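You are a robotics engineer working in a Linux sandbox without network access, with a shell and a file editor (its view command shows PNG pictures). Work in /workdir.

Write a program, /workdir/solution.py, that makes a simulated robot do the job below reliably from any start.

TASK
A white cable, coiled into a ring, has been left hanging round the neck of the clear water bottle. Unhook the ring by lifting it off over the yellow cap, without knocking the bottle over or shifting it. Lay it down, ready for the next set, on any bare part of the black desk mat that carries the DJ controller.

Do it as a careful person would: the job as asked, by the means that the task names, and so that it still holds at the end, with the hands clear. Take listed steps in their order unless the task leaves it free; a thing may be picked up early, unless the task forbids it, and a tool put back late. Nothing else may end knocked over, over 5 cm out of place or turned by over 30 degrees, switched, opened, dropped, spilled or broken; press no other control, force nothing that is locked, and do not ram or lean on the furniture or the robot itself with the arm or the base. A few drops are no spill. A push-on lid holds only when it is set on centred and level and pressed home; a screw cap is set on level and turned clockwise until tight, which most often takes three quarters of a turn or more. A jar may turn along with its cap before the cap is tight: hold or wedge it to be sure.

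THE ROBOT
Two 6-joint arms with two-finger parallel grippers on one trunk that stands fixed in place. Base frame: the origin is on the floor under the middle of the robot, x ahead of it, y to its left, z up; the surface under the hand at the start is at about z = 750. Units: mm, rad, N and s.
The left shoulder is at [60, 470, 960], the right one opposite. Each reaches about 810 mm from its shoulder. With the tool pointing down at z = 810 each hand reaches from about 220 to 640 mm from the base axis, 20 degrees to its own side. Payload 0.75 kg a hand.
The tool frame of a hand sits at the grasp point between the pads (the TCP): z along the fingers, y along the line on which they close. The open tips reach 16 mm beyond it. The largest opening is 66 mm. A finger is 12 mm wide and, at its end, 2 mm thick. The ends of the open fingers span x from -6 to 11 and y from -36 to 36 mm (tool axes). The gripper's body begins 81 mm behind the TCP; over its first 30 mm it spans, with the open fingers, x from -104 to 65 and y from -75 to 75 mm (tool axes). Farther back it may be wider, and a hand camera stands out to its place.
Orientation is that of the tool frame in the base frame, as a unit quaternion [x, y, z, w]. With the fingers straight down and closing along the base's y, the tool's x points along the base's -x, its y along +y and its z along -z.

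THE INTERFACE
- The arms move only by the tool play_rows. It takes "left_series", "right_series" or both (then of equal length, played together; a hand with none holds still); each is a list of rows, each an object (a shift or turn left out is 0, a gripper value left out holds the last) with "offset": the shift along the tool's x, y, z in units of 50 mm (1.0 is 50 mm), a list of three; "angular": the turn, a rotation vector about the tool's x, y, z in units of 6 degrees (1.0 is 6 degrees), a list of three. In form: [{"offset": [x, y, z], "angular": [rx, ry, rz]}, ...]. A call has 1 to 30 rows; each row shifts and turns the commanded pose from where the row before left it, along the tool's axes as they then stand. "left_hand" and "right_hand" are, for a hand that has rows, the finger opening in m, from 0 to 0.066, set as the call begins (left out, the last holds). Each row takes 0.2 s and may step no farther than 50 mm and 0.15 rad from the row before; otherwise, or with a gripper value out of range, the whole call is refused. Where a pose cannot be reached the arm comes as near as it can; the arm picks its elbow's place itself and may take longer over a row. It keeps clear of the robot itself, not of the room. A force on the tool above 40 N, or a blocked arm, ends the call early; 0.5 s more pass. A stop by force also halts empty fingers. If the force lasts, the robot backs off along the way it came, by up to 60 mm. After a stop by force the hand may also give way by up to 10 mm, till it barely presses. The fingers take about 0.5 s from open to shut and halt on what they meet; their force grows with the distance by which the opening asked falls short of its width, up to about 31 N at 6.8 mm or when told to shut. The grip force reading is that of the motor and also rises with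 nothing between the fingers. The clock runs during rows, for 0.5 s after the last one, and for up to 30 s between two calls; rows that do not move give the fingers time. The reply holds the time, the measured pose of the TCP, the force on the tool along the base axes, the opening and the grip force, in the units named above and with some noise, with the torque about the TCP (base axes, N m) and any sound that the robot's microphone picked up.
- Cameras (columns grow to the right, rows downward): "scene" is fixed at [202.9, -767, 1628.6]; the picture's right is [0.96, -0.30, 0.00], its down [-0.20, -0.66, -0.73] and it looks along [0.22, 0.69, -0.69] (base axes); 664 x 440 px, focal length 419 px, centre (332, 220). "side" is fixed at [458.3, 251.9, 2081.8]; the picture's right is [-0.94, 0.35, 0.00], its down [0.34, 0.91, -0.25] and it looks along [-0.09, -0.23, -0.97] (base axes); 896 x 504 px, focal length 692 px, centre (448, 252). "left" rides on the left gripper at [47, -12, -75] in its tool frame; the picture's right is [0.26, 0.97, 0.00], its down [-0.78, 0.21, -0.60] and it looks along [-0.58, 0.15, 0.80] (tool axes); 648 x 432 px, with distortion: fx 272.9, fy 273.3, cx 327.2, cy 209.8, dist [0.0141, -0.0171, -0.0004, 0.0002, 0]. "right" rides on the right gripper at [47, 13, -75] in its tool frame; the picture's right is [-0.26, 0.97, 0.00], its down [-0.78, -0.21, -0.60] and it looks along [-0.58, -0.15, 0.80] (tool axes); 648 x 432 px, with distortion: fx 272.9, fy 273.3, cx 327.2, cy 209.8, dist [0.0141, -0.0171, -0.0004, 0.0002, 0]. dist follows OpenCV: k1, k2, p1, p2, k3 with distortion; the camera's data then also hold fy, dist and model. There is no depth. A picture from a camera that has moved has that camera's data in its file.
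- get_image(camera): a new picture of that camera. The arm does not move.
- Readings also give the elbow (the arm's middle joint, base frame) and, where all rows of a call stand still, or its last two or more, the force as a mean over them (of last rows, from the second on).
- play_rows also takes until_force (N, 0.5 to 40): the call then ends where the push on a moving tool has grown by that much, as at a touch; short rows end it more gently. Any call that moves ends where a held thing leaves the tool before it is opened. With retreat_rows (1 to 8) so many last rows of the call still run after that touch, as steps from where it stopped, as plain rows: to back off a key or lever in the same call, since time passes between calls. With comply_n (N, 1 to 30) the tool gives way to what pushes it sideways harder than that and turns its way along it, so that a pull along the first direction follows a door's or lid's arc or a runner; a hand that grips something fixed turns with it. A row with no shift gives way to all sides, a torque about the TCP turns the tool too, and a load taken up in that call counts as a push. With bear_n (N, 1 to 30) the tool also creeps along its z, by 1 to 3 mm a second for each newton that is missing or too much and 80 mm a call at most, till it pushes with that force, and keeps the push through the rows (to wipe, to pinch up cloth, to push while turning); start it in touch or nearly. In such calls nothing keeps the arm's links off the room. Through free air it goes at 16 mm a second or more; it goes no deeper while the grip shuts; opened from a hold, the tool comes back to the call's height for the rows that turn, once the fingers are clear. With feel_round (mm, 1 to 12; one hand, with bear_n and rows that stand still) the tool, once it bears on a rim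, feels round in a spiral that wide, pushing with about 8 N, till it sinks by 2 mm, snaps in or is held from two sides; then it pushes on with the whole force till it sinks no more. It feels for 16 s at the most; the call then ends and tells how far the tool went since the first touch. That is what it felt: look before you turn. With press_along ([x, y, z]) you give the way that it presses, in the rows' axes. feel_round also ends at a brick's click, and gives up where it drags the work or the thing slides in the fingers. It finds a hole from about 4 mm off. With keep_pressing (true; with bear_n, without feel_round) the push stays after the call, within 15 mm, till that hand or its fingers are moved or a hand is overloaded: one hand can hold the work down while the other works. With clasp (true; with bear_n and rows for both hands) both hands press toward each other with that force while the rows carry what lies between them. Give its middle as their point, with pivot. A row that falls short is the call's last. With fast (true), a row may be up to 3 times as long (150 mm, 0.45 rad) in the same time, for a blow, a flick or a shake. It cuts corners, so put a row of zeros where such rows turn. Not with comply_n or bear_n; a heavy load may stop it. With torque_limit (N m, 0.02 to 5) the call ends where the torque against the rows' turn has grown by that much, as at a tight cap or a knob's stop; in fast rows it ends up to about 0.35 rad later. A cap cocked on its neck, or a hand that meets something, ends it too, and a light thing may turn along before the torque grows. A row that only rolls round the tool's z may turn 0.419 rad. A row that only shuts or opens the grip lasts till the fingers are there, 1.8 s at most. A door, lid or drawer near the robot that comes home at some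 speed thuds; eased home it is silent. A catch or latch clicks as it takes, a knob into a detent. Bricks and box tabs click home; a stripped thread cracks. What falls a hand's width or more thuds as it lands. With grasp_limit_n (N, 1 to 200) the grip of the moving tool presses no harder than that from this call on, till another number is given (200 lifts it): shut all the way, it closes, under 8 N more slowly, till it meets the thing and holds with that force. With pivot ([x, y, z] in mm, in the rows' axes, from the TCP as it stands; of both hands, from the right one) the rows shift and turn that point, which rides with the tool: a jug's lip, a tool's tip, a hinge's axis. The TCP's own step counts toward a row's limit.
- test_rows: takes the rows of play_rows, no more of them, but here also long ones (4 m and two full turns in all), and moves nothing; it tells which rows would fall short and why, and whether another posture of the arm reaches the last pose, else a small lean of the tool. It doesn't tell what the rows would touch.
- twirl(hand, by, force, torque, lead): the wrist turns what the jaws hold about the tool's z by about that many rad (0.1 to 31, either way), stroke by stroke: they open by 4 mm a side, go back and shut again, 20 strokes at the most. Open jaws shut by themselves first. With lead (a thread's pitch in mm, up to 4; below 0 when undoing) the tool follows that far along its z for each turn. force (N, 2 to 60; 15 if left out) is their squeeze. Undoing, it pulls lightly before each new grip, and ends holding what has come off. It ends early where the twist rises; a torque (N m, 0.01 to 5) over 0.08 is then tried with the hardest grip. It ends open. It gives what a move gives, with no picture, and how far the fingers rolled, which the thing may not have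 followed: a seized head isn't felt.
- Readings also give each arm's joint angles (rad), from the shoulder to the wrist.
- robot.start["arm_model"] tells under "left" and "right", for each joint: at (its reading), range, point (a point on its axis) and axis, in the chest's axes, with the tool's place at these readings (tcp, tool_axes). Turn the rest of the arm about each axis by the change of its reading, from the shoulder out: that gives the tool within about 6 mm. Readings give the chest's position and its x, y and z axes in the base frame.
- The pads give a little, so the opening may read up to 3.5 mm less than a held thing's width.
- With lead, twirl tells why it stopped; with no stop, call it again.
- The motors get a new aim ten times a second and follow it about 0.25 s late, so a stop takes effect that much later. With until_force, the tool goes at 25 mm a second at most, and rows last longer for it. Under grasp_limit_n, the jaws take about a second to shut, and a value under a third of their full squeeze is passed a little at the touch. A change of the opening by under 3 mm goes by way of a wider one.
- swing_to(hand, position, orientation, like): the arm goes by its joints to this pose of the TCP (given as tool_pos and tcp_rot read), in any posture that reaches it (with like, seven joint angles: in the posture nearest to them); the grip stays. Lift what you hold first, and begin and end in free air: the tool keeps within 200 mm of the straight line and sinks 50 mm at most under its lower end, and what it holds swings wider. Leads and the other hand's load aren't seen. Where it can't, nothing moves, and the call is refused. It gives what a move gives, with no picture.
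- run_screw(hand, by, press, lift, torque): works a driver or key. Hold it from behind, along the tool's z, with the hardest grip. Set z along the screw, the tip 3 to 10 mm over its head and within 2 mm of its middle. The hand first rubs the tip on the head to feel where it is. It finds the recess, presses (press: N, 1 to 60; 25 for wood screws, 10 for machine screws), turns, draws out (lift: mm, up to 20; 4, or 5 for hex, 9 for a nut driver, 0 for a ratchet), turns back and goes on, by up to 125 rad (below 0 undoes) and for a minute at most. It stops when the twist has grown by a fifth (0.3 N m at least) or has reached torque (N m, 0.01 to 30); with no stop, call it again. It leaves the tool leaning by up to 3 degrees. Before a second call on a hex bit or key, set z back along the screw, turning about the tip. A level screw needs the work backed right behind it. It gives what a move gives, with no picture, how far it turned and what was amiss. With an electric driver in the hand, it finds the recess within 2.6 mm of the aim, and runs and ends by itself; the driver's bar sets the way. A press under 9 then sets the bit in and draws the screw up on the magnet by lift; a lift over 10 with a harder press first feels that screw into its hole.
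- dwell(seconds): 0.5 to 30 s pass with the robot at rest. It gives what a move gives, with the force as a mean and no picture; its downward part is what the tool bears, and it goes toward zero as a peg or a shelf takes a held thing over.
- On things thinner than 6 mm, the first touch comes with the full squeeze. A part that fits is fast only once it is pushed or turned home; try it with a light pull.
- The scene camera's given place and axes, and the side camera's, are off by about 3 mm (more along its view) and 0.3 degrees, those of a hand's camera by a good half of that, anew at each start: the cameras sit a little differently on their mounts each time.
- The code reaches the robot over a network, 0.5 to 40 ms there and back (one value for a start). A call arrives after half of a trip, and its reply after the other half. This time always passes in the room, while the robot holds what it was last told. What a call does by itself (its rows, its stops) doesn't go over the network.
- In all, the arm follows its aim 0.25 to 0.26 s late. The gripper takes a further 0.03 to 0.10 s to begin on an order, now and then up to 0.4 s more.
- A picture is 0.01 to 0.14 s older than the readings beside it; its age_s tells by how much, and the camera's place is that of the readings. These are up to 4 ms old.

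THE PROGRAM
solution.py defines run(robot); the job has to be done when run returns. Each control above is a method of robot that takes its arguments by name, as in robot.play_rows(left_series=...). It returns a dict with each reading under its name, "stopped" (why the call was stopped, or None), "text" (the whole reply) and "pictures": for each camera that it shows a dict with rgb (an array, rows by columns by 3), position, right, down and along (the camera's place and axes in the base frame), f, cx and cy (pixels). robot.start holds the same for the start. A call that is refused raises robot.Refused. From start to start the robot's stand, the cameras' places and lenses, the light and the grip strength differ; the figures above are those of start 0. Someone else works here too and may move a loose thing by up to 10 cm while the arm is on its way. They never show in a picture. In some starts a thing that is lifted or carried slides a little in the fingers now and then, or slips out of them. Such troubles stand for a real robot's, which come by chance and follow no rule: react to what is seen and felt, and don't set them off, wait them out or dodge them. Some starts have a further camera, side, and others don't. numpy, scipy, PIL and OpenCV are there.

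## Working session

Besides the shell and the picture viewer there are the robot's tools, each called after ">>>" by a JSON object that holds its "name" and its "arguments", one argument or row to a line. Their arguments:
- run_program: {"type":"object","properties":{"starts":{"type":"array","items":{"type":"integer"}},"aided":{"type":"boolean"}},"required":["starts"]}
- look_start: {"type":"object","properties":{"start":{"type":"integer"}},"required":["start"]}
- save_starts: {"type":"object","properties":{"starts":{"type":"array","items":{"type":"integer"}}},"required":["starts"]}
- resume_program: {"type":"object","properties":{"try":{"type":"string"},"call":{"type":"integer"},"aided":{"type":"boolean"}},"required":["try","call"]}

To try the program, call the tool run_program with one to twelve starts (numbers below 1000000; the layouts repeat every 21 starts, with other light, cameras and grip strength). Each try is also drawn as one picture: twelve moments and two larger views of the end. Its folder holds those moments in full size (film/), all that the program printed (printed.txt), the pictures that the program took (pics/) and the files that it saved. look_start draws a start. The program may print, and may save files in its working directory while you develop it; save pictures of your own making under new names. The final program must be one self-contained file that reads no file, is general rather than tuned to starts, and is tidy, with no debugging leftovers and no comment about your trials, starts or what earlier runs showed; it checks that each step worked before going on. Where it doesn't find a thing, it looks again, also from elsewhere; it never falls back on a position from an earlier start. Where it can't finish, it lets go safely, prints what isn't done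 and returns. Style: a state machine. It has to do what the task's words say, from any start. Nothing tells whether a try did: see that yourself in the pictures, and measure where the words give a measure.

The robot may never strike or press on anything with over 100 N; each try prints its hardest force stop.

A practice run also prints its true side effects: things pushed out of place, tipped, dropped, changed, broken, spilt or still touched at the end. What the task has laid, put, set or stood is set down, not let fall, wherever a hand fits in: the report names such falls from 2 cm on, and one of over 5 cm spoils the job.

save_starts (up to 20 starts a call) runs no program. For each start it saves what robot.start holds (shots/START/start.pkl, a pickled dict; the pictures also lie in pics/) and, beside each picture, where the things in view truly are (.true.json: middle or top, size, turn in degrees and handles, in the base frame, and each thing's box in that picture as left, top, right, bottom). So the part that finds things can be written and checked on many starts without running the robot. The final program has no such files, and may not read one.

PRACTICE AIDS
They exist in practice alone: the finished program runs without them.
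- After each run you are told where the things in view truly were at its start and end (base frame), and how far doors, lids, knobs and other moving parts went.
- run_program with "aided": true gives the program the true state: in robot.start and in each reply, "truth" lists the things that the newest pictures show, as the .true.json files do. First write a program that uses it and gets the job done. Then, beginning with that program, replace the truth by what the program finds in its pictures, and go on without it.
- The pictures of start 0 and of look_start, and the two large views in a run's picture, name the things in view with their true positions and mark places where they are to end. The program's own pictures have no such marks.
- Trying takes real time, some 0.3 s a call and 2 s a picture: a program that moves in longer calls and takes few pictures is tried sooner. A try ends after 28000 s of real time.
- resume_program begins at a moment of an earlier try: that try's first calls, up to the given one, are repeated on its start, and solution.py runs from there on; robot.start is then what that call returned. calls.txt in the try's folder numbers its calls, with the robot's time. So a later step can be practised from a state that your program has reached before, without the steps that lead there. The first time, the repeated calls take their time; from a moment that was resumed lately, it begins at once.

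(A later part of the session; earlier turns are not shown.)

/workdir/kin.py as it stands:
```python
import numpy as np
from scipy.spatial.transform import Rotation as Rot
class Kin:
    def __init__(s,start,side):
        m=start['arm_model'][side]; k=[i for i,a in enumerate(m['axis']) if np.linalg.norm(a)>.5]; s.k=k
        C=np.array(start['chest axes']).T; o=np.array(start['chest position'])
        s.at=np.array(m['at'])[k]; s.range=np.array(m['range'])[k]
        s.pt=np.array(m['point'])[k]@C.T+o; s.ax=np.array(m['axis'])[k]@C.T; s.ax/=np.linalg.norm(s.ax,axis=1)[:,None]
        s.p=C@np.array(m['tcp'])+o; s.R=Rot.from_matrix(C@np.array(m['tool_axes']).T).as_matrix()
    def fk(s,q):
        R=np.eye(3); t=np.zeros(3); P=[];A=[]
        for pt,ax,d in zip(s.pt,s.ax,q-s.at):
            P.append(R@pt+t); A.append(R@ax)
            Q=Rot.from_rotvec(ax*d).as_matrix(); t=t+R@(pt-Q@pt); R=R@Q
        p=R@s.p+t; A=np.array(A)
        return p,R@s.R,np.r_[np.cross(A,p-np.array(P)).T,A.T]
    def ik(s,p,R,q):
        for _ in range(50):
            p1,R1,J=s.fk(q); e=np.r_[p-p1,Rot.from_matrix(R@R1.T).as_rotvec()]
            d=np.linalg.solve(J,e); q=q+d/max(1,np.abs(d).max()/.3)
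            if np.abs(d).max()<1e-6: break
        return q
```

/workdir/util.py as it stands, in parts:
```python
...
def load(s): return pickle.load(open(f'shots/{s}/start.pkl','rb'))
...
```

```bash
cd /workdir && cat fitshape.py && cat exp.py && cat show.py && cat mapper.py | head -80 && cat loc_log.py
```

```text
# development tool: joint fit of cap / ring dimensions and camera poses on practice pictures
from mapper import *
np.set_printoptions(suppress=True,precision=2,linewidth=200)
def box(x0,x1,y0,y1,z0,z1): return np.array([(x,y,z) for x in(x0,x1) for y in(y0,y1) for z in(z0,z1)],float)
def rev(prof,a): return np.array([(r*np.cos(t),r*np.sin(t),z) for t in a for r,z in prof])
names='capr caph capc ri ro h c ax0 ax1 ay0 ay1 az0 az1 bx0 bx1 by0 by1 bz0 bz1 at bt'.split()
th0=np.array([15.7,18,1.5, 24,33.5,6,2.5, 53,76,3,17,-9,-2, 53,76,-18,-9,-9,-3, 88,87.])
def shapes(t):
    d=dict(zip(names,t)); r,h,c=t[:3]
    cap=[rev([(r-c,0),(r,-c),(r,-h)],np.linspace(0,2*np.pi,32,endpoint=False))]
    ri,ro,h,c=t[3:7]
    prof=[(ri,-h+c),(ri,h-c),(ri+c,h),(ro-c,h),(ro,h-c),(ro,-h+c),(ro-c,-h),(ri+c,-h)]
    A=np.linspace(0,2*np.pi,25)
    ring=[rev(prof,A[i:i+2]) for i in range(24)]+[box(*t[7:13]),box(*t[13:19])]
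    ring+=[box(t[8],t[19],t[9]+1.2,t[10]-1.2,t[11]+1.3,t[12]-1.3),box(t[14],t[20],t[15]+.9,t[16]-.9,t[17]+1.3,t[18]-1.3)]
    return cap,ring
def outline(cam,pieces,block,step=3.):
    H,W=cam.rgb.shape[:2]; own=np.zeros((H,W),np.uint8); I=[];J=[];T=[];N=[];PC=[]; o=0
    for k,V in enumerate(pieces):
        uv=cam.proj(V); h=cv2.convexHull(uv.astype(np.float32),returnPoints=False).ravel()
        cv2.fillConvexPoly(own,np.round(np.clip(uv[h],-3000,3000)*16).astype(np.int32),1,cv2.LINE_8,4)
        for a,b in zip(h,np.roll(h,-1)):
            d=uv[b]-uv[a]; l=np.linalg.norm(d); m=int(min(l,300)/step+.5)
            for t in (np.arange(m)+.5)/max(m,1): I.append(o+a);J.append(o+b);T.append(t);N.append((d[1]/l,-d[0]/l));PC.append(k)
        o+=len(V)
    I,J,T,N,PC=map(np.array,(I,J,T,N,PC)); V=np.concatenate(pieces)
    uv=cam.proj(V[I]*(1-T[:,None])+V[J]*T[:,None]); q=np.round(uv+2*N).astype(int)
    ok=(q[:,0]>3)&(q[:,0]<W-4)&(q[:,1]>3)&(q[:,1]<H-4); q[~ok]=0
    ok&=(own[q[:,1],q[:,0]]==0)&(block[q[:,1],q[:,0]]==0)
    return I[ok],J[ok],T[ok],N[ok],PC[ok],own
def maps(rgb):
    l=np.log(cv2.GaussianBlur(rgb.astype(np.float32),(0,0),0.7)+10); f=cv2.GaussianBlur(rgb.astype(np.float32),(0,0),0.7)
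    return l[...,1]-l[...,2], l[...,2]-1.0*np.maximum(l[...,0]-l[...,2]-.05,0)
def edges(F,uv,N,sig,g0):
    s=np.arange(-12,12.01,.5); P=(uv[:,None]+N[:,None]*s[None,:,None]).astype(np.float32)
    v=cv2.remap(F,P[...,0],P[...,1],cv2.INTER_LINEAR,borderMode=cv2.BORDER_REPLICATE)
    g=np.maximum(v[:,:-4]-v[:,4:],0)/g0; s=s[2:-2]
    p=g**4*np.exp(-.5*(s/sig)**2); k=p.argmax(1); near=np.abs(s[None]-s[k][:,None])<=2; p=g**4*near
    m=(p*s).sum(1)/(p.sum(1)+1e-9); gk=g[np.arange(len(k)),k]
    return m,gk**2/(1+gk**2)/(1+(m/sig)**2)
if __name__=='__main__':
    L={d['tag']:d for d in pickle.load(open('runs/003_start2/log.pkl','rb'))}; P=pickle.load(open('runs/003_start2/poses.pkl','rb'))
    tags=['v0','v1','v2','v3','v4','v5','v6','v7','v8','v9','v10','v11','v12','v13']; cams=[]
    fm=np.zeros((432,648),np.uint8)
    cv2.fillPoly(fm,[np.array([(0,145),(244,124),(244,154),(110,410),(0,432)]),np.array([(402,194),(417,169),(648,275),(648,432),(451,432)])],1)
    for k in tags:
        c=Cam(L[k]['pictures']['left']); c.p,c.R=P[k][:2]; c.p0=c.p.copy(); c.R0=c.R.copy(); c.F=maps(c.rgb); cams.append(c)
    th=th0.copy(); Rr=Rot.from_euler('ZY',[1,15],degrees=True).as_matrix(); pr=np.array([0.5,-1,912.]); pc=np.array([-1.5,-1,966.])
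    nt=len(th); n=nt+9+6*len(cams)
    for it in range(40):
        sig=max(1.5,8*.85**it); H=np.zeros((n,n)); g=np.zeros(n); cap,ring=shapes(th)
        dV=[[(np.concatenate(shapes(th+np.eye(nt)[i])[b])-np.concatenate(shapes(th)[b])) for i in range(nt)] for b in(0,1)]
        tot=[]
        for ci,c in enumerate(cams):
            block=fm.copy()
            for b,(pieces,R,p) in enumerate(((cap,np.eye(3),pc),(ring,Rr,pr))):
                W=[v@R.T+p for v in pieces]; I,J,T,N,PC,own=outline(c,W,block); block=block|cv2.dilate(own,np.ones((7,7),np.uint8))
                if len(I)==0 or (b==1 and it<6): continue
                V=np.concatenate(W); X=V[I]*(1-T[:,None])+V[J]*T[:,None]; uv=c.proj(X)
                m,w=edges(c.F[b],uv,N,sig,.3 if b==0 else .15)
                if b==1: w=w*np.where(PC<24,.4,1.)
                G=np.stack([((c.proj(X+.1*e)-uv)*N).sum(1)/.1 for e in np.eye(3)],1)
                A=np.zeros((len(X),n))
                if it>12:
                    for i in range(nt): A[:,i]=(((dV[b][i][I]*(1-T[:,None])+dV[b][i][J]*T[:,None])@R.T)*G).sum(1)
                if b==0: A[:,nt:nt+3]=G
                else: A[:,nt+3:nt+6]=G; A[:,nt+6:nt+9]=np.cross(X-pr,G)
                o=nt+9+6*ci; A[:,o:o+3]=-G; A[:,o+3:o+6]=-np.cross(X-c.p,G)
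                H+=A.T@(A*w[:,None])/2; g+=A.T@(w*m)/2; tot.append((w*m*m).sum()/w.sum())
            o=nt+9+6*ci
            # table features pin the pose about a far pivot: penalise their image shift, and weakly the position
            Xs=c.onz(np.array([(u,v) for u in(150,330,500) for v in(30,150,280)],float),770); Xs=Xs[np.linalg.norm(Xs-c.p,axis=1)<900]; Xs=Xs[(Xs-c.p)@c.R[:,2]>0]
            d=np.r_[c.p-c.p0,Rot.from_matrix(c.R@c.R0.T).as_rotvec()]; Q=np.diag([1/9.]*3+[1/.01**2]*3)
            for e2 in np.eye(2):
                G=np.stack([((c.proj(Xs+.1*e)-c.proj(Xs))@e2)/.1 for e in np.eye(3)],1); A=np.c_[-G,-np.cross(Xs-c.p,G)]; Q+=A.T@A/2
            H[o:o+6,o:o+6]+=Q; g[o:o+6]-=Q@d
        H[:nt,:nt]+=np.eye(nt)/4; g[:nt]-=(th-th0)/4
        H[nt:nt+9,nt:nt+9]+=np.diag([.01]*6+[100]*3)
        d=np.linalg.solve(H,g); th+=d[:nt]; pc+=d[nt:nt+3]; pr+=d[nt+3:nt+6]; Rr=Rot.from_rotvec(d[nt+6:nt+9]).as_matrix()@Rr
        for ci,c in enumerate(cams):
            o=nt+9+6*ci; c.p=c.p+d[o:o+3]; c.R=Rot.from_rotvec(d[o+3:o+6]).as_matrix()@c.R
    print(dict(zip(names,th.round(1).tolist())),pc,pr,Rot.from_matrix(Rr).as_euler('ZYX',degrees=True),np.sqrt(tot))
    ims=[]; cap,ring=shapes(th)
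    for k,c in zip(tags,cams):
        c0=Cam(L[k]['pictures']['left']); t=np.array([-.6,-5.8,89]); sh=np.array([370,150,0])
        print(k,c.p-c.p0,'tcperr',c.p+c.R@t+sh-c0.p-c0.R@t,np.degrees(Rot.from_matrix(c.R@c0.R.T).as_rotvec()))
        im=cv2.resize(bright(c.rgb),None,fx=3,fy=3,interpolation=cv2.INTER_CUBIC); block=fm.copy()
        for pieces,R,p in((cap,np.eye(3),pc),(ring,Rr,pr)):
            W=[v@R.T+p for v in pieces]; I,J,T,N,PC,own=outline(c,W,block,2); block=block|own
            V=np.concatenate(W); X=V[I]*(1-T[:,None])+V[J]*T[:,None]
            for u in (c.proj(X)+.5)*3-.5: cv2.circle(im,(int(round(u[0])),int(round(u[1]))),1,(0,0,255),-1)
        uv=c.proj([30,0,915])[0]; x,y=int(uv[0]),int(uv[1]); y=max(y,80)
        if k not in('v10','v12'): ims.append(im[3*y-240:3*y+240,3*x-240:3*x+240])
    cv2.imwrite('m.png',mont(ims,4))
def settle(L,p,R,n=4,tol=1.0,tag='',**kw):
    p=np.array(p,float)
    for i in range(n):
        e=p-L.p; E=R@L.R.T
        if i and np.linalg.norm(e)<tol: break
        r=L.go(L.cp+e,E@L.cR,step=15,**kw); keep(tag,r,cp=L.cp,cR=L.cR)
    return r
def run(robot):
    lid=np.array(thing(robot.start,'lid')['centre'])
    L=Arm(robot,'left'); keep('start',robot.start); Rr=Arm(robot,'right')
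    def pic(tag,cams=('left',)):
        for c in cams:
            r=robot.get_image(camera=c); keep(tag+'_'+c,r,read=L.last)
        t=thing(r,'coiled cable'); b=thing(r,'lid')
        print(tag,t and (t['centre'],t['yaw'],t['tilt']),b and b['centre'],'grip',L.w,L.last['left_grasp_force'])
    Rr.go([250,-330,1100],down())
    b=np.array([lid[0],lid[1],0])-np.array([-3,0,4])
    E=Rot.from_rotvec(np.radians([-6,3,.5])).as_matrix()
    L.go(b+[60,0,1050],down(-90))
    R=E.T@down(-179,(0,15,0))
    L.go(b+[85,0,980],R); pic('a')
    settle(L,b+[75,0,945],R); pic('b')
    settle(L,b+[66,0,915],R); pic('c')
    settle(L,b+[62,0,898],R); pic('d',('left','side'))
    r=L.go(L.cp,L.cR,grip=40,still=2); pic('e')
    r=L.go(L.cp,L.cR,grip=0,still=5); pic('f')
    if L.w>20:
        p0=L.p.copy()
        for k in range(1,10):
            settle(L,p0+[0,0,10*k],R,n=1); pic('l%d'%k)
        pic('z',('scene','side'))
    dump()
import sys
from util import *
L=pickle.load(open(sys.argv[1]+'/log.pkl','rb'))
ims=[]
sel=sys.argv[2].split(',') if len(sys.argv)>2 else None
for d in L[1:]:
    for n,p in d.get('pictures',{}).items():
        if sel and d['tag'] not in sel: continue
        im=bright(p['rgb'])
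        if im.shape[1]>700: im=cv2.resize(im,(648,365),interpolation=cv2.INTER_AREA)
        cv2.putText(im,d['tag'],(5,25),0,0.9,(0,255,255),2)
        ims.append(im)
cv2.imwrite('m.png',mont(ims[:12],3))
# development tool: a feature map of the desk (origin under the bottle) for measuring true camera poses
from util import *
import scipy.sparse as sp, scipy.sparse.linalg as spl
sift=cv2.SIFT_create(nfeatures=2500,contrastThreshold=0.02)
def feats(c,mask=None):
    g=cv2.cvtColor(c.rgb,cv2.COLOR_RGB2GRAY).astype(np.float32)
    g=np.log(cv2.GaussianBlur(g,(0,0),0.6)+25); g=(g-np.log(25))/(np.log(280)-np.log(25))*255
    g=np.clip(g,0,255).astype(np.uint8)
    k,d=sift.detectAndCompute(g,mask)
    d=np.sqrt(d/(d.sum(1,keepdims=True)+1e-6)).astype(np.float32)
    uv=np.array([x.pt for x in k])-0.25
    n=cv2.undistortPoints(uv.reshape(-1,1,2),c.K,c.d).reshape(-1,2)
    return n,d
def fingermask():
    m=np.full((432,648),255,np.uint8)
    cv2.fillPoly(m,[np.array([(0,115),(250,112),(248,170),(110,432),(0,432)]),np.array([(400,160),(430,160),(648,255),(648,432),(445,432),(400,200)])],0)
    return m
def match(d1,d2,ratio=0.8):
    S=d1@d2.T; j=S.argmax(1); i=np.arange(len(d1)); b=S[i,j]; back=S.argmax(0)
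    S[i,j]=-1; b2=S.max(1)
    ok=(np.sqrt(np.maximum(2-2*b,0))<ratio*np.sqrt(np.maximum(2-2*b2,0)))&(back[j]==i)
    return i[ok],j[ok]
def tri(ps,ds):
    A=np.zeros((3,3)); b=np.zeros(3)
    for p,d in zip(ps,ds):
        M=np.eye(3)-np.outer(d,d); A+=M; b+=M@p
    return np.linalg.solve(A+1e-9*np.eye(3),b)
def ba(cams,X,obs,priors,iters=12):
    ci,pi,uv=obs; nc=len(cams)
    f=np.array([c.K[0,0] for c in cams])
    for it in range(iters):
        R=np.array([c.R for c in cams])[ci]; p=np.array([c.p for c in cams])[ci]
        D=X[pi]-p; q=np.einsum('nij,ni->nj',R,D); z=q[:,2]
        r=(q[:,:2]/z[:,None]-uv)*f[ci,None]; e=np.linalg.norm(r,axis=1)
        w=1/np.sqrt(1+(e/0.7)**2)/0.5
        Jq=np.zeros((len(z),2,3)); Jq[:,0,0]=Jq[:,1,1]=1/z; Jq[:,:,2]=-q[:,:2]/z[:,None]**2; Jq*=(f[ci]*w)[:,None,None]
        JX=np.einsum('nak,njk->naj',Jq,R); Jr=np.cross(JX,D[:,None,:])
        J=np.concatenate([-JX,Jr,JX],2)
        cols=np.concatenate([ci[:,None]*6+np.arange(6),6*nc+pi[:,None]*3+np.arange(3)],1)
        A=sp.csr_matrix((J.ravel(),(np.repeat(np.arange(2*len(z)),9),np.repeat(cols,2,0).ravel())),shape=(2*len(z),6*nc+3*len(X)))
        H=(A.T@A).tocsr(); g=A.T@(r*w[:,None]).ravel()
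        dg=np.full(H.shape[0],1e-4)
        for k,(p0,R0,sp_,sr) in enumerate(priors):
            dg[6*k:6*k+3]=1/sp_**2; dg[6*k+3:6*k+6]=1/sr**2
            g[6*k:6*k+3]+=(cams[k].p-p0)/sp_**2; g[6*k+3:6*k+6]+=Rot.from_matrix(cams[k].R@R0.T).as_rotvec()/sr**2
        H=H+sp.diags(dg); n=6*nc
        V=H[n:,n:].tobsr((3,3)); Vi=sp.bsr_matrix((np.linalg.inv(V.data),V.indices,V.indptr),shape=V.shape).tocsr()
        W=H[:n,n:]; WV=W@Vi
        dc=np.linalg.solve((H[:n,:n]-WV@W.T).toarray(),-(g[:n]-WV@g[n:]))
        dX=Vi@(-g[n:]-W.T@dc)
        for k,c in enumerate(cams):
            c.p=c.p+dc[6*k:6*k+3]; c.R=Rot.from_rotvec(dc[6*k+3:6*k+6]).as_matrix()@c.R
        X=X+dX.reshape(-1,3)
    print('BA median',np.median(e),'inl',(e<1.5).mean(),len(e),len(X))
    return X,e
def locate(c,MAP,mask=None,F=None):
    n,d=F or feats(c,mask)
    X,D,pid=MAP
    uvm=(X[pid]-c.p)@c.R; ok=(uvm[:,2]>30)&(np.abs(uvm[:,0])<1.5*uvm[:,2])&(np.abs(uvm[:,1])<1.1*uvm[:,2])
    D=D[ok]; pid=pid[ok]; nm=uvm[ok,:2]/uvm[ok,2:]
    I=[];Jx=[]
    for a in range(0,len(n),400):
        S=d[a:a+400]@D.T
        near=(np.abs(n[a:a+400,0,None]-nm[None,:,0])<0.25)&(np.abs(n[a:a+400,1,None]-nm[None,:,1])<0.25)
        S[~near]=-1; j=S.argmax(1); b=S[np.arange(len(j)),j]
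        k=b>0.90; I+=list(a+np.nonzero(k)[0]); Jx+=list(pid[j[k]])
    I=np.array(I);Jx=np.array(Jx)
    if len(I)<10: return None
    okk,rv,tv,inl=cv2.solvePnPRansac(X[Jx],n[I],np.eye(3),None,iterationsCount=3000,reprojectionError=1.5/c.K[0,0],confidence=0.9999)
    if not okk or len(inl)<12: return None
    for _ in range(3):
        R=cv2.Rodrigues(rv)[0]; q=X[Jx]@R.T+tv.ravel(); e=np.linalg.norm(q[:,:2]/q[:,2:]-n[I],axis=1)*c.K[0,0]; k=e<1.2
        if k.sum()<10: return None
        rv,tv=cv2.solvePnPRefineLM(X[Jx[k]],n[I[k]],np.eye(3),None,rv,tv)
    R=cv2.Rodrigues(rv)[0]
    return -R.T@tv.ravel(),R.T,int(k.sum())
def build(cams,F,priors,tol,pairs):
    off=np.cumsum([0]+[len(f[0]) for f in F]); par=np.arange(off[-1])
    def find(a):
        while par[a]!=a: par[a]=par[par[a]]; a=par[a]
import sys
from mapper import *
MAP=pickle.load(open('map.pkl','rb'))
L=pickle.load(open(sys.argv[1]+'/log.pkl','rb')); o=np.array([float(sys.argv[2]),float(sys.argv[3]),0])
out={}
for d in L:
    if 'left' not in d.get('pictures',{}): continue
    c=Cam(d['pictures']['left']); c.p-=o
    r=locate(c,MAP,fingermask())
    if r is None: print(d['tag'],'fail'); continue
    tc=np.array([47,-12,-75.]); Rc=np.array([[0.26,0.97,0],[-.78,.21,-.6],[-.58,.15,.8]]).T
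    t=-Rc.T@tc
    print(d['tag'],'tcp',np.round(c.p+c.R@t),'camerr',np.round(r[0]-c.p,1),'tcperr',np.round(r[0]+r[1]@t-c.p-c.R@t,1),'rot',np.round(np.degrees(Rot.from_matrix(r[1]@c.R.T).as_rotvec()),2),r[2])
    out[d['tag']]=r
pickle.dump(out,open(sys.argv[1]+'/poses.pkl','wb'))
```

View /workdir/start0/pics/000_side.png

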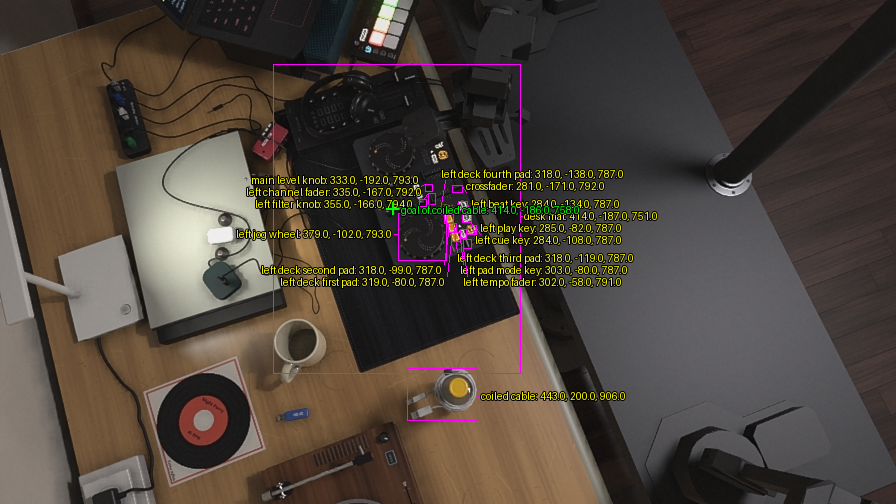

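```bash
cd /workdir && ls runs/004_start2 && python show.py runs/004_start2 a_left,b_left,c_left,d_left,d_side,f_left,l3_left,l6_left,l9_left,z_scene,z_side && cat runs/004_start2/printed.txt | cut -c1-220 | tail -50
```

```text
calls.txt
film
film.png
log.pkl
pics
printed.txt
solution.py
go [ 250. -330. 1100.] err [ 3.1  3.4 -0.9] rot [ 0.11  0.   -0.11] f [9.6 7.6 5.9] w 65.9 t 2.0 []
go [ 433.  150. 1046.] err [-2.5  1.7  1.5] rot [-0.    0.16  0.16] f [-19.   15.7 -10.2] w 65.9 t 5.3 []
go [458. 150. 976.] err [-0.6  0.4  2.2] rot [-0.55  0.2   0.63] f [-27.3  21.   -9.8] w 65.9 t 8.7 []
a ([393.0, 150.0, 906.0], 1.0, 15) [370.0, 150.0, 960.0] grip 65.9 0.0
go [448.6 149.6 938.8] err [ -0.8   1.2 -15. ] rot [0.65 1.85 0.46] f [ 27.8 -22.6   2.9] w 65.9 t 9.8 []
go [448.8 148.8 956. ] err [ -0.3   0.6 -18.4] rot [1.02 1.77 0.16] f [11.8 -9.9 -2.8] w 65.9 t 10.8 []
go [448.3 149.4 959.4] err [ -0.1   0.2 -19.9] rot [ 1.41  1.69 -0.15] f [ 3.6 -1.6 -7.4] w 65.9 t 11.5 []
go [448.1 149.8 960.9] err [ -0.7  -1.6 -17. ] rot [ 1.13  1.6  -0.16] f [ 16.4 -14.   -0.5] w 65.9 t 12.2 []
b ([393.0, 150.0, 906.0], 1.0, 15) [370.0, 150.0, 960.0] grip 65.9 0.0
go [439.7 151.6 928. ] err [  1.1   1.7 -14.4] rot [0.78 1.36 0.19] f [ 24.8 -18.2   1.2] w 65.9 t 13.4 []
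go [437.9 148.3 925.4] err [ -0.5   2.  -10.9] rot [0.41 1.14 0.2 ] f [-8.5  8.  -7. ] w 65.9 t 14.2 []
go [439.5 148.  921.9] err [-1.8  1.3 -5.2] rot [0.02 0.8  0.21] f [-12.8  10.7  -5.2] w 65.9 t 15.0 []
go [440.8 148.7 916.2] err [-0.9 -0.1  2.9] rot [-0.35 -0.01  0.3 ] f [-21.7  18.2  -4.4] w 65.9 t 15.7 []
c ([393.0, 150.0, 906.0], 1.0, 15) [370.0, 150.0, 960.0] grip 65.9 0.0
go [435.9 150.1 891.1] err [ 2.  -1.1  7.2] rot [-0.82 -0.48  0.54] f [ 5.1 -4.4  6.6] w 65.9 t 16.7 []
go [433.  151.1 886.8] err [ 2.8 -2.3  6.8] rot [-0.75 -0.58  0.51] f [ 4.3 -3.3  5.9] w 65.9 t 17.4 []
go [432.2 152.3 887.2] err [ 0.4 -1.3  2.6] rot [-0.1   0.02  0.46] f [ 9.5 -7.4  4.2] w 65.9 t 18.2 []
go [434.6 151.3 891.4] err [-1.3 -1.  -3. ] rot [0.28 0.39 0.18] f [ 8.6 -7.3  2.2] w 65.9 t 18.9 []
d ([393.0, 150.0, 906.0], 1.0, 15) [370.0, 150.0, 960.0] grip 65.9 0.1
go [434.6 151.3 891.4] err [-1.2 -0.9 -3. ] rot [0.16 0.39 0.2 ] f [ 0.3 -0.5 -1.2] w 40.0 t 20.3 []
e ([393.0, 150.0, 906.0], 1.0, 15) [370.0, 150.0, 960.0] grip 40.0 0.1
go [434.6 151.3 891.4] err [-0.9 -0.6 -3. ] rot [0.15 0.4  0.08] f [ 0.7  0.3 -0.2] w 31.7 t 22.3 []
f ([392.0, 148.0, 907.0], 0.0, 15) [369.0, 148.0, 960.0] grip 31.7 33.0
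go [434.6 151.3 901.4] err [ -1.2   0.9 -12.6] rot [ 0.66  1.12 -0.07] f [-1.   0.7 -4.8] w 31.7 t 23.1 []
l1 ([392.0, 149.0, 908.0], 1.0, 15) [369.0, 150.0, 960.0] grip 31.7 32.8
go [434.9 149.8 921. ] err [ -2.1   2.  -19.6] rot [ 1.19  1.83 -0.1 ] f [ -3.1   2.2 -10.1] w 31.7 t 24.0 []
l2 ([391.0, 149.0, 921.0], 1.0, 15) [370.0, 150.0, 960.0] grip 31.7 32.8
go [435.8 148.7 938. ] err [ -1.6   1.5 -20.1] rot [ 1.27  1.84 -0.02] f [-2.9  1.4 -9. ] w 31.7 t 25.0 []
l3 ([392.0, 148.0, 937.0], 1.0, 14) [370.0, 150.0, 960.0] grip 31.7 33.1
go [435.3 149.2 948.5] err [ -0.5   0.4 -21. ] rot [1.25 1.85 0.19] f [-3.2  1.8 -9.6] w 31.7 t 25.8 []
l4 ([393.0, 147.0, 946.0], 1.0, 14) [370.0, 150.0, 960.0] grip 31.7 33.3
go [434.2 150.3 959.4] err [ -0.3   0.4 -20. ] rot [1.21 1.74 0.17] f [-2.9  2.5 -9.5] w 31.7 t 26.6 []
l5 ([392.0, 149.0, 958.0], 0.0, 14) [370.0, 150.0, 960.0] grip 31.7 32.7
go [434.  150.3 968.4] err [ -0.9   0.6 -20.7] rot [1.27 1.99 0.04] f [ -2.7   2.7 -10. ] w 31.7 t 27.3 []
l6 ([391.0, 149.0, 967.0], 0.0, 14) [370.0, 150.0, 960.0] grip 31.7 33.4
go [434.6 150.1 979.1] err [ -0.3   0.2 -20.6] rot [ 1.09  2.01 -0.19] f [-3.1  2.  -9.8] w 31.5 t 28.1 []
l7 ([392.0, 149.0, 977.0], 0.0, 14) [370.0, 150.0, 960.0] grip 31.5 33.4
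go [434.  150.5 989. ] err [  0.3   0.  -20. ] rot [ 1.17  2.03 -0.09] f [-4.4  3.  -9.4] w 31.5 t 28.9 []
l8 ([392.0, 149.0, 988.0], 0.0, 14) [370.0, 150.0, 960.0] grip 31.5 33.2
go [433.4 150.7 998.4] err [  0.9  -0.2 -20.6] rot [1.03 1.91 0.12] f [ -1.8   2.3 -10.2] w 31.5 t 29.7 []
l9 ([392.0, 150.0, 996.0], 0.0, 14) [370.0, 150.0, 960.0] grip 31.5 32.8
z ([392.0, 150.0, 996.0], 0.0, 14) [370.0, 150.0, 960.0] grip 31.5 32.8
```

View /workdir/m.png

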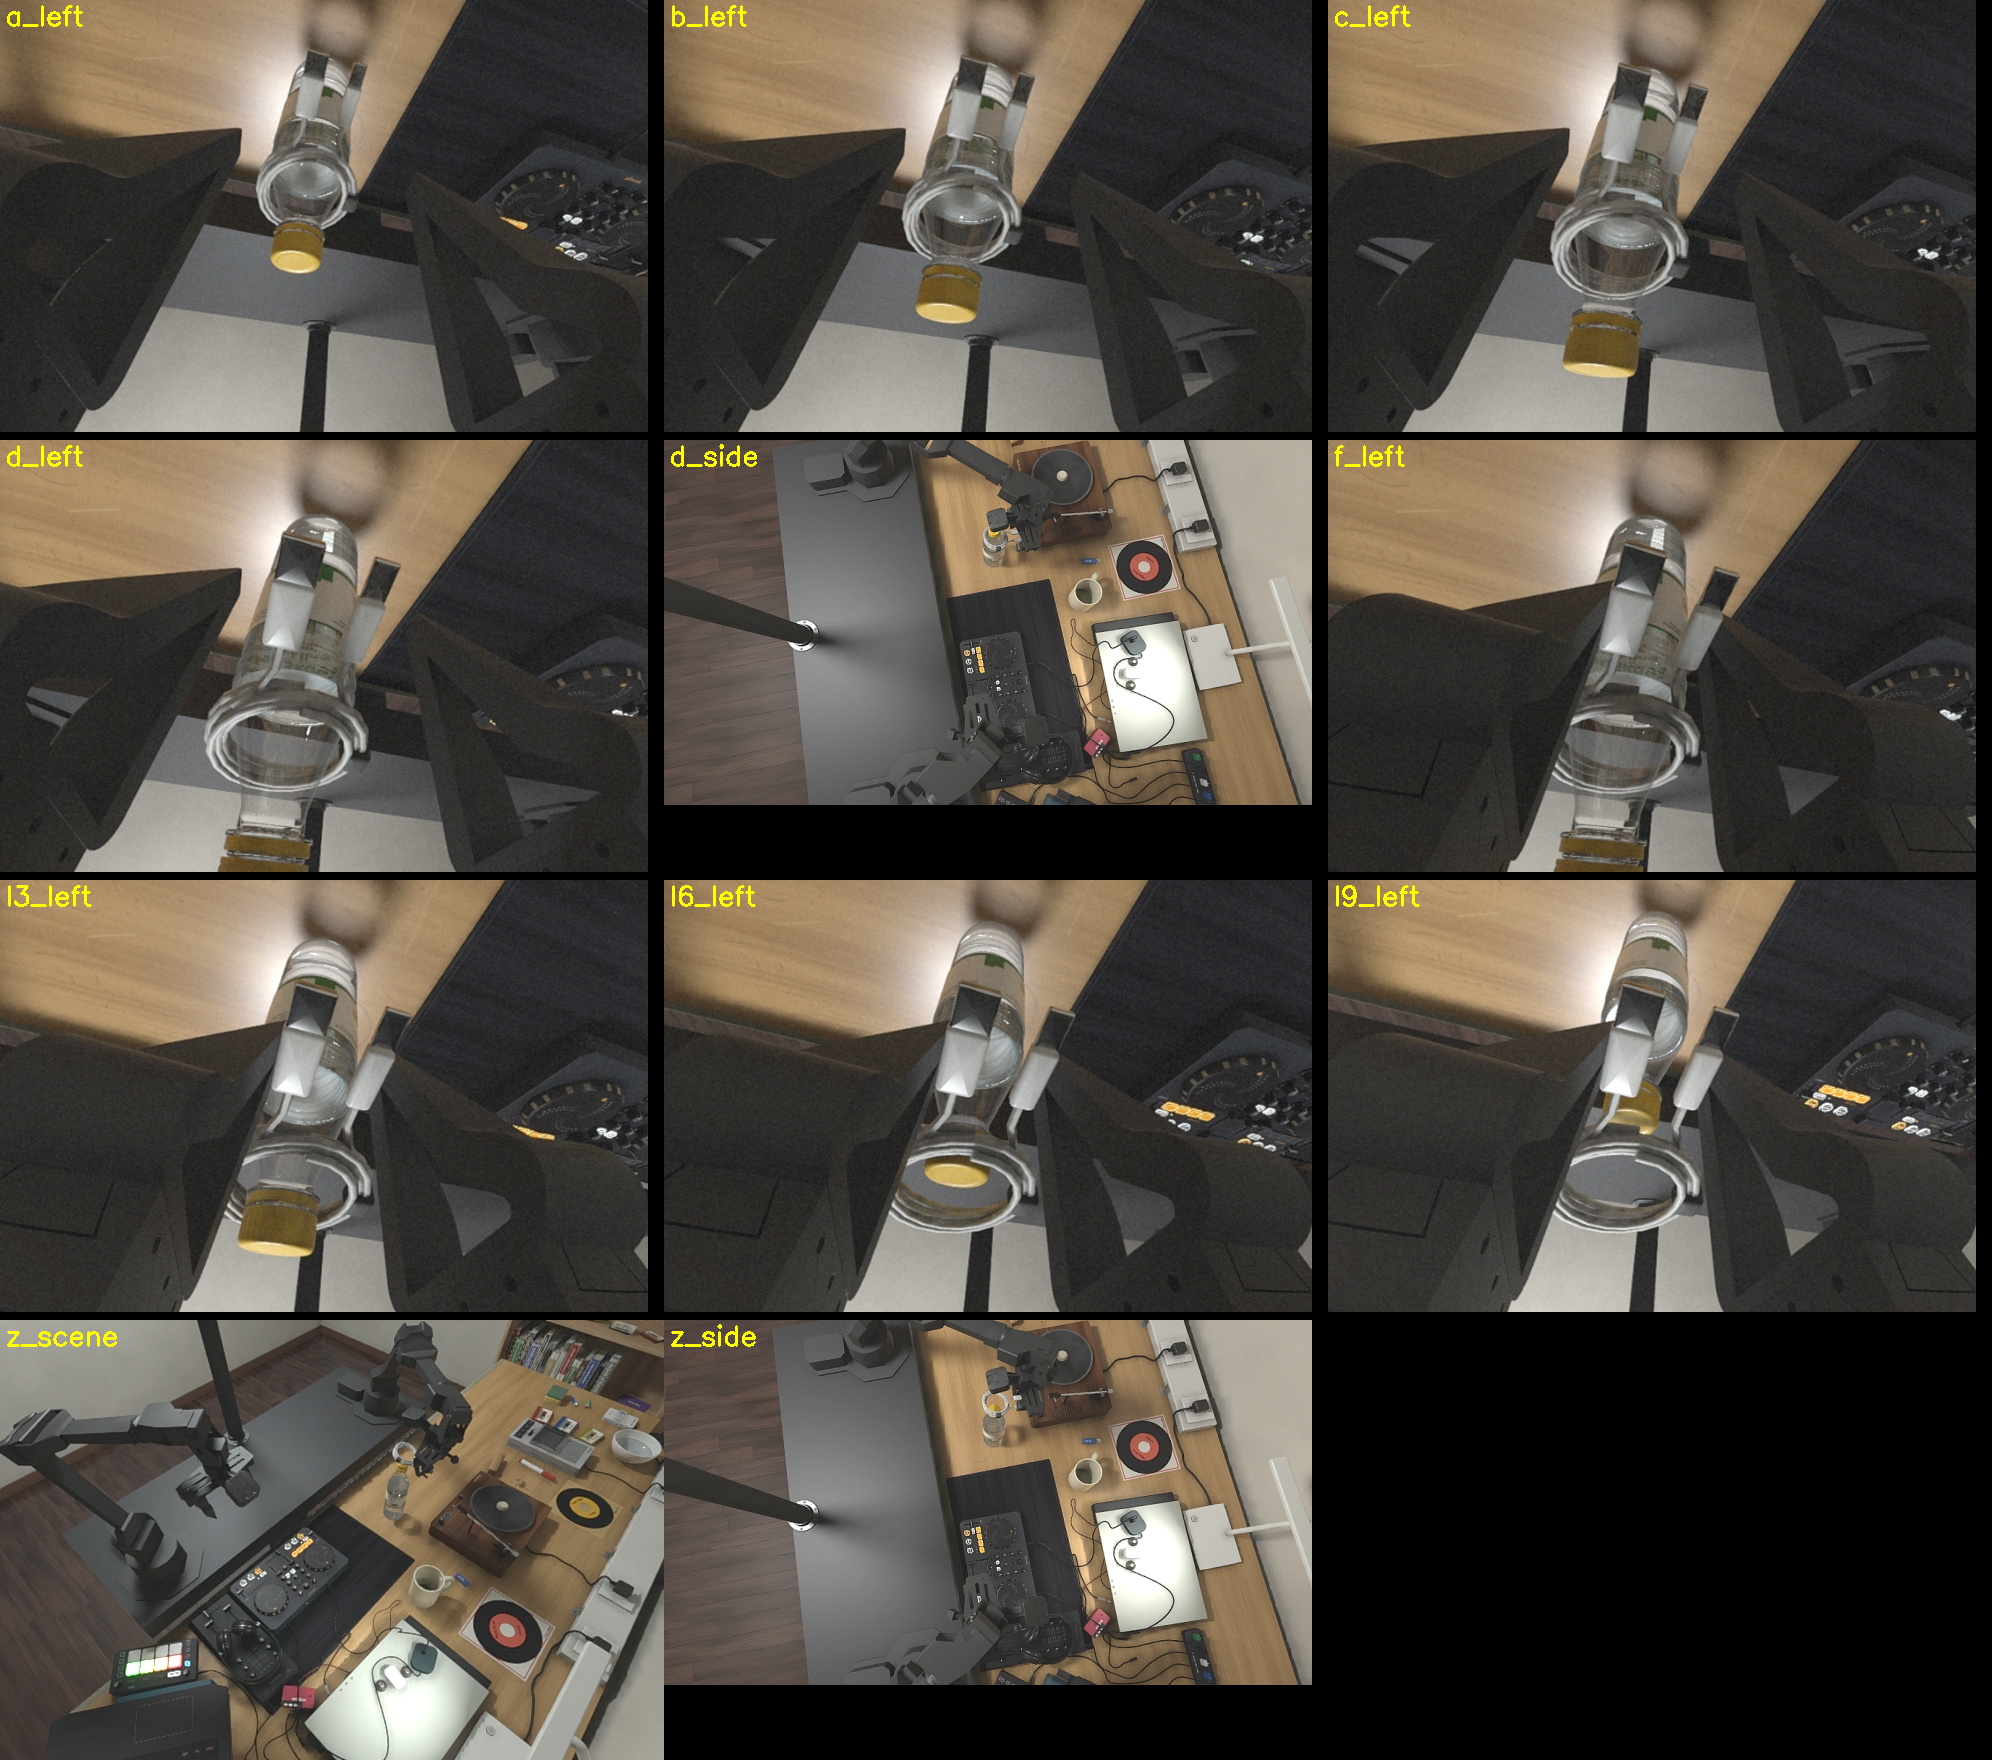

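```bash
cd /workdir && python -c "
from util import *
np.set_printoptions(suppress=True,precision=3,linewidth=200)
s=load(2)
for k,v in s.items():
    if k=='pictures':
        for n,p in v.items(): print(n,{a:(b if a!='rgb' else b.shape) for a,b in p.items()})
    elif k!='text': print(k,v)
for i in range(40):
    s=load(i); p=s['pictures']
    print(i,np.round(p['scene']['position']),round(p['scene']['f']),np.round(p['side']['position']),round(p['side']['f']),np.round(s['left_tool_pos']),np.round(s['right_tool_pos']))
"; cat runs/004_start2/calls.txt | head -20
```

```text
stopped None
time 0.0
left_tool_pos [276.5, 86.1, 1084.7]
left_tcp_rot [0.001, 1.0, 0.005, -0.003]
left_force [-0.3, 0.9, -1.0]
left_moment [-0.06, -0.1, 0.03]
left_width 65.9
left_grasp_force 0.0
left_joint angles [1.056, 0.312, 0.0, 1.068, 0.002, 1.775, 1.056]
left_elbow [132.9, 341.1, 1227.0]
right_tool_pos [318.5, -155.2, 1073.7]
right_tcp_rot [0.0, 1.0, -0.004, -0.003]
right_force [-0.8, 0.5, 0.6]
right_moment [-0.04, -0.01, -0.04]
right_width 65.9
right_grasp_force 0.1
right_joint angles [0.883, 0.175, 0.0, 1.302, 0.0, 1.677, 0.881]
right_elbow [130.0, -383.9, 1244.8]
chest position [-0.0, -0.1, 960.0]
chest axes [[1.0, -0.0002, 0.0], [0.0002, 1.0, 0.0], [0.0, 0.0, 1.0]]
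scene {'position': array([ 750.5, -562.4, 1679.5]), 'right': array([0.742, 0.671, 0.   ]), 'down': array([ 0.543, -0.6  , -0.588]), 'along': array([-0.394,  0.436, -0.809]), 'f': 374.1, 'cx': 332.0, 'cy': 220.0, 'age_s': 0.038, 'rgb': (440, 664, 3)}
right {'position': array([ 271.3, -142.5, 1150. ]), 'right': array([ 0.255,  0.967, -0.011]), 'down': array([ 0.78 , -0.199,  0.593]), 'along': array([ 0.571, -0.16 , -0.805]), 'f': 272.9, 'cx': 327.2, 'cy': 209.8, 'fy': 273.3, 'dist': array([ 0.014, -0.017, -0.   ,  0.   ,  0.   ]), 'model': 'radial', 'age_s': 0.038, 'rgb': (432, 648, 3)}
left {'position': array([ 230.1,   73.4, 1160.1]), 'right': array([-0.255,  0.967,  0.012]), 'down': array([0.781, 0.199, 0.592]), 'along': array([ 0.57 ,  0.16 , -0.806]), 'f': 272.9, 'cx': 327.2, 'cy': 209.8, 'fy': 273.3, 'dist': array([ 0.014, -0.017, -0.   ,  0.   ,  0.   ]), 'model': 'radial', 'age_s': 0.034, 'rgb': (432, 648, 3)}
side {'position': array([ 274.5, -251.3, 1882.7]), 'right': array([ 0.981, -0.194,  0.   ]), 'down': array([-0.191, -0.965, -0.179]), 'along': array([ 0.035,  0.176, -0.984]), 'f': 518.5, 'cx': 448.0, 'cy': 252.0, 'age_s': 0.049, 'rgb': (504, 896, 3)}
arm_model {'left': {'at': [1.05645, 0.31172, 0.0, 1.06727, 0.00175, 1.77517, 1.05505], 'range': [[-3.05433, 3.05433], [-1.81514, 1.22173], [0.0, 0.0], [0.03491, 3.10669], [-3.05433, 3.05433], [-1.8326, 2.19911], [-3.05433, 3.05433]], 'point': [[60.0, 470.0, -48.0], [60.0, 470.0, 0.0], [60.0, 470.0, 0.0], [133.2, 340.5, 267.3], [229.8, 169.6, 305.4], [278.1, 84.2, 324.5], [277.2, 85.2, 219.7]], 'axis': [[0.0, 0.0, -1.0], [0.8706, 0.492, 0.0], [0.0, 0.0, 0.0], [0.8706, 0.492, 0.0], [-0.483, 0.8546, -0.1906], [0.8708, 0.4917, -0.0017], [0.0078, -0.0102, 0.9999]], 'slides': [False, False, False, False, False, False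, False], 'tcp': [276.6, 86.2, 124.7], 'tool_axes': [[-1.0, 0.0008, 0.007], [0.0009, 0.9999, 0.0102], [-0.007, 0.0102, -0.9999]]}, 'right': {'at': [0.88349, 0.17488, 0.0, 1.30167, -0.00035, 1.67691, 0.88209], 'range': [[-3.05433, 3.05433], [-1.81514, 1.22173], [0.0, 0.0], [0.03491, 3.10669], [-3.05433, 3.05433], [-1.8326, 2.19911], [-3.05433, 3.05433]], 'point': [[60.0, -470.0, -48.1], [60.0, -470.0, 0.0], [60.0, -470.0, 0.0], [130.3, -384.3, 285.1], [256.6, -230.4, 303.9], [319.8, -153.5, 313.4], [319.0, -154.5, 208.6]], 'axis': [[0.0, 0.0, 1.0], [-0.773, 0.6345, 0.0], [0.0, 0.0, 0.0], [-0.773, 0.6345, 0.0], [0.6316, 0.7695, 0.0943], [-0.7729, 0.6345, -0.0003], [-0.0073, -0.0093, -0.9999]], 'slides': [False, False, False, False, False, False, False], 'tcp': [318.4, -155.3, 113.6], 'tool_axes': [[-1.0, -0.0005, 0.0065], [-0.0006, 1.0, -0.0093], [-0.0065, -0.0093, -0.9999]]}}
0 [ 203. -767. 1629.] 419 [ 458.  252. 2082.] 692 [ 324.  723. 1082.] [ 263. -122. 1107.]
1 [ 894.  124. 1621.] 604 [ 725. -304. 2178.] 692 [ 290.   24. 1046.] [ 343. -240. 1098.]
2 [ 750. -562. 1680.] 374 [ 274. -251. 1883.] 518 [ 276.   86. 1085.] [ 318. -155. 1074.]
3 [ 691.  427. 1635.] 604 [ 408. -179. 1886.] 461 [ 312.  168. 1048.] [ 328. -132. 1048.]
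4 [ 960.  282. 1432.] 595 [ 533. -410. 1849.] 411 [ 287.   43. 1080.] [ 351. -228. 1048.]
5 [ 656.  530. 1462.] 604 [ 627. -171. 1836.] 578 [ 334.  120. 1047.] [ 347. -234. 1092.]
6 [ 769.  431. 1588.] 604 [ 465. -159. 1883.] 407 [ 309.  173. 1116.] [ 277.  -85. 1086.]
7 [ 953.   92. 1581.] 599 [ 306.  113. 1839.] 688 [ 286.   49. 1047.] [ 283. -213. 1153.]
8 [ 793. -626. 1611.] 381 [ 481. -156. 1874.] 493 [ 331.  127. 1048.] [ 313. -167. 1116.]
9 [ 770. -717. 1540.] 388 [ 388. -291. 1872.] 460 [ 333.  119. 1048.] [ 322. -147. 1048.]
10 [ 709.  438. 2002.] 604 [ 374. -337. 1885.] 428 [ 288.   31. 1047.] [ 329. -259. 1120.]
11 [ 899. -566. 1690.] 409 [ 874.  291. 2325.] 692 [ 353.  685. 1036.] [ 261. -126. 1107.]
12 [ 939.  555. 1881.] 604 [ 412. -176. 1886.] 456 [ 313.  168. 1049.] [ 329. -131. 1048.]
13 [ 803. -609. 1652.] 379 [ 603.  -11. 1831.] 692 [ 286.   51. 1047.] [ 272. -228. 1162.]
14 [ 716. -684. 1619.] 376 [ 650.  -15. 1813.] 692 [ 279.   81. 1081.] [ 348. -233. 1082.]
15 [  919. -1004.  1693.] 560 [ 574.  -71. 2221.] 692 [ 335.  116. 1047.] [ 326. -136. 1048.]
16 [ 821. -979. 1855.] 518 [ 420. -338. 1882.] 420 [ 281.   73. 1048.] [ 348. -233. 1048.]
17 [ 766. -760. 1514.] 390 [ 454. -349. 1860.] 424 [ 339.  104. 1047.] [ 315. -162. 1048.]
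18 [ 768. -758. 1495.] 390 [ 575. -112. 1865.] 534 [ 366.  203. 1048.] [ 272. -100. 1086.]
19 [  349. -1168.  1807.] 560 [ 573.  -24. 1843.] 692 [ 287.   40. 1046.] [ 335. -251. 1114.]
20 [ 798. -769. 1475.] 396 [ 539. -159. 2219.] 692 [ 279.   81. 1078.] [ 310. -172. 1076.]
21 [1008.  538. 1796.] 604 [ 663.   65. 2052.] 592 [ 323.  723. 1072.] [ 265. -118. 1075.]
22 [ 799.  262. 1612.] 604 [ 464. -160. 1884.] 692 [ 290.   21. 1046.] [ 296. -195. 1113.]
23 [ 666.  434. 1571.] 604 [ 590. -248. 1844.] 454 [ 282.   66. 1082.] [ 294. -198. 1113.]
24 [ 925. -328. 1835.] 411 [  68. -359. 2327.] 692 [ 323.  722. 1062.] [ 324. -142. 1048.]
25 [ 731. -835. 1514.] 386 [ 282.   83. 1848.] 612 [ 284.   60. 1046.] [ 310. -282. 1089.]
26 [ 709.  402. 1576.] 604 [ 568. -308. 1843.] 424 [ 283.   62. 1046.] [ 352. -225. 1048.]
27 [  775. -1018.  1768.] 545 [ 649. -154. 1845.] 510 [ 323.  146. 1048.] [ 271. -102. 1071.]
28 [ 760. -818. 1512.] 387 [ 321.  166. 2190.] 692 [ 288.   32. 1047.] [ 365. -269. 1049.]
29 [ 811. -466. 1688.] 389 [  70. -215. 1851.] 692 [ 339.  102. 1047.] [ 354. -224. 1049.]
30 [ 339. -837. 1539.] 415 [ 182. -211. 1864.] 659 [ 270.  107. 1110.] [ 334. -118. 1047.]
31 [ 706. -619. 1705.] 367 [ 593.   28. 1825.] 692 [ 286.   46. 1047.] [ 278. -220. 1130.]
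32 [ 813. -794. 1428.] 401 [ 412.   87. 1847.] 692 [ 276.   88. 1104.] [ 311. -169. 1048.]
33 [ 806.  486. 1506.] 604 [ 220. -208. 1871.] 646 [ 366.  203. 1048.] [ 321. -149. 1049.]
34 [ 825.  394. 1465.] 604 [ 681. -174. 1824.] 692 [ 290.   18. 1046.] [ 358. -298. 1107.]
35 [ 807. -806. 1417.] 402 [ 231. -434. 1844.] 508 [ 281.   74. 1077.] [ 298. -192. 1095.]
36 [ 975.  370. 1459.] 604 [ 408. -221. 1882.] 453 [ 321.  150. 1048.] [ 314. -164. 1049.]
37 [  750. -1166.  1694.] 550 [ 792.  -36. 2145.] 692 [ 287.   38. 1047.] [ 310. -282. 1123.]
38 [ 788. -779. 1472.] 396 [ 449. -280. 2226.] 592 [ 340.  100. 1048.] [ 351. -228. 1083.]
39 [ 632.  526. 1568.] 604 [ 792.   89. 2148.] 692 [ 263.  124. 1085.] [ 328. -134. 1048.]
1 2.0 s play_rows
2 5.3 s play_rows
3 8.7 s play_rows
4 8.7 s get_image
5 9.8 s play_rows
6 10.8 s play_rows
7 11.5 s play_rows
8 12.2 s play_rows
9 12.3 s get_image
10 13.4 s play_rows
11 14.2 s play_rows
12 15.0 s play_rows
13 15.7 s play_rows
14 15.7 s get_image
15 16.7 s play_rows
16 17.4 s play_rows
17 18.2 s play_rows
18 18.9 s play_rows
19 18.9 s get_image
20 19.0 s get_image
```

```bash
cd /workdir && cat > tq.py <<'E'
import pickle,numpy as np,sys
from kin import *
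np.set_printoptions(suppress=True,precision=2,linewidth=200)
for run in sys.argv[1:]:
    L=pickle.load(open(run+'/log.pkl','rb')); K=Kin(L[0],'left'); last=None
    for d in L:
        r=d.get('read',d)
        if 'left_force' not in r or r['time']==last: continue
        last=r['time']
        q=np.array(r['left_joint angles'])[K.k]; p,R,J=K.fk(q); w=p-200*R[:,2]
        F=np.array(r['left_force']); M=np.array(r['left_moment'])
        print(d['tag'],round(np.linalg.norm(w-[60,470,960])),'F',F,round(np.linalg.norm(F),1),'tau',J[:3].T@F/1000+J[3:].T@M)
E
python tq.py runs/003_start2 runs/004_start2
```

```text
start 549 F [-0.3  0.9 -1. ] 1.4 tau [-0.11  0.22  0.32 -0.1   0.08  0.03]
start 549 F [-0.3  0.9 -1. ] 1.4 tau [-0.11  0.22  0.32 -0.1   0.08  0.03]
a_left 594 F [-27.3  21.   -9.8] 35.8 tau [ 0.33  3.96  7.03 -0.1   5.85  0.04]
 577 F [ 27.8 -22.6   2.9] 35.9 tau [-0.13 -2.38 -7.69  0.2  -6.38  0.02]
 576 F [11.8 -9.9 -2.8] 15.7 tau [ 0.03  1.05 -2.36 -0.06 -3.13  0.05]
 576 F [ 3.6 -1.6 -7.4] 8.4 tau [-0.52  3.19  0.67 -0.33 -1.53 -0.02]
 576 F [ 16.4 -14.   -0.5] 21.6 tau [ 0.15 -0.01 -4.    0.04 -4.14  0.01]
 559 F [ 24.8 -18.2   1.2] 30.8 tau [-0.93 -1.6  -7.08 -0.29 -5.52  0.03]
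 559 F [-8.5  8.  -7. ] 13.6 tau [-0.3   3.58  4.09 -0.22  1.55 -0.03]
 560 F [-12.8  10.7  -5.2] 17.5 tau [ 0.09  3.29  5.17 -0.01  3.02 -0.05]
 562 F [-21.7  18.2  -4.4] 28.7 tau [ 0.04  2.94  7.18 -0.24  4.92  0.04]
 556 F [ 5.1 -4.4  6.6] 9.4 tau [ 0.04 -3.26 -2.91 -0.01 -0.61  0.03]
 554 F [ 4.3 -3.3  5.9] 8.0 tau [-0.19 -3.21 -2.76  0.15 -0.72  0.02]
 553 F [ 9.5 -7.4  4.2] 12.8 tau [-0.29 -2.48 -3.66  0.13 -1.71  0.  ]
 552 F [ 8.6 -7.3  2.2] 11.5 tau [-0.02 -1.47 -3.01 -0.01 -1.68  0.03]
e_left 552 F [ 0.3 -0.5 -1.2] 1.3 tau [ 0.09  0.52  0.13 -0.07 -0.2   0.02]
f_left 552 F [ 0.7  0.3 -0.2] 0.8 tau [-0.3   0.06 -0.05 -0.14 -0.09 -0.04]
 552 F [-1.   0.7 -4.8] 5.0 tau [ 0.1   1.95  1.   -0.14 -0.48 -0.04]
 555 F [ -3.1   2.2 -10.1] 10.8 tau [ 0.17  4.74  3.    0.03 -0.17 -0.04]
 559 F [-2.9  1.4 -9. ] 9.6 tau [ 0.39  4.11  2.55 -0.03 -0.25  0.01]
 562 F [-3.2  1.8 -9.6] 10.3 tau [ 0.36  4.37  2.76 -0.04 -0.21 -0.02]
 564 F [-2.9  2.5 -9.5] 10.2 tau [-0.02  4.29  2.78 -0.03 -0.14 -0.03]
 567 F [ -2.7   2.7 -10. ] 10.7 tau [-0.17  4.49  2.85 -0.33 -0.19  0.04]
 571 F [-3.1  2.  -9.8] 10.5 tau [ 0.22  4.36  2.75  0.05 -0.19 -0.02]
 575 F [-4.4  3.  -9.4] 10.8 tau [ 0.31  4.15  2.94  0.03  0.18 -0.05]
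 577 F [ -1.8   2.3 -10.2] 10.6 tau [-0.31  4.51  2.64 -0.21 -0.36 -0.  ]
```

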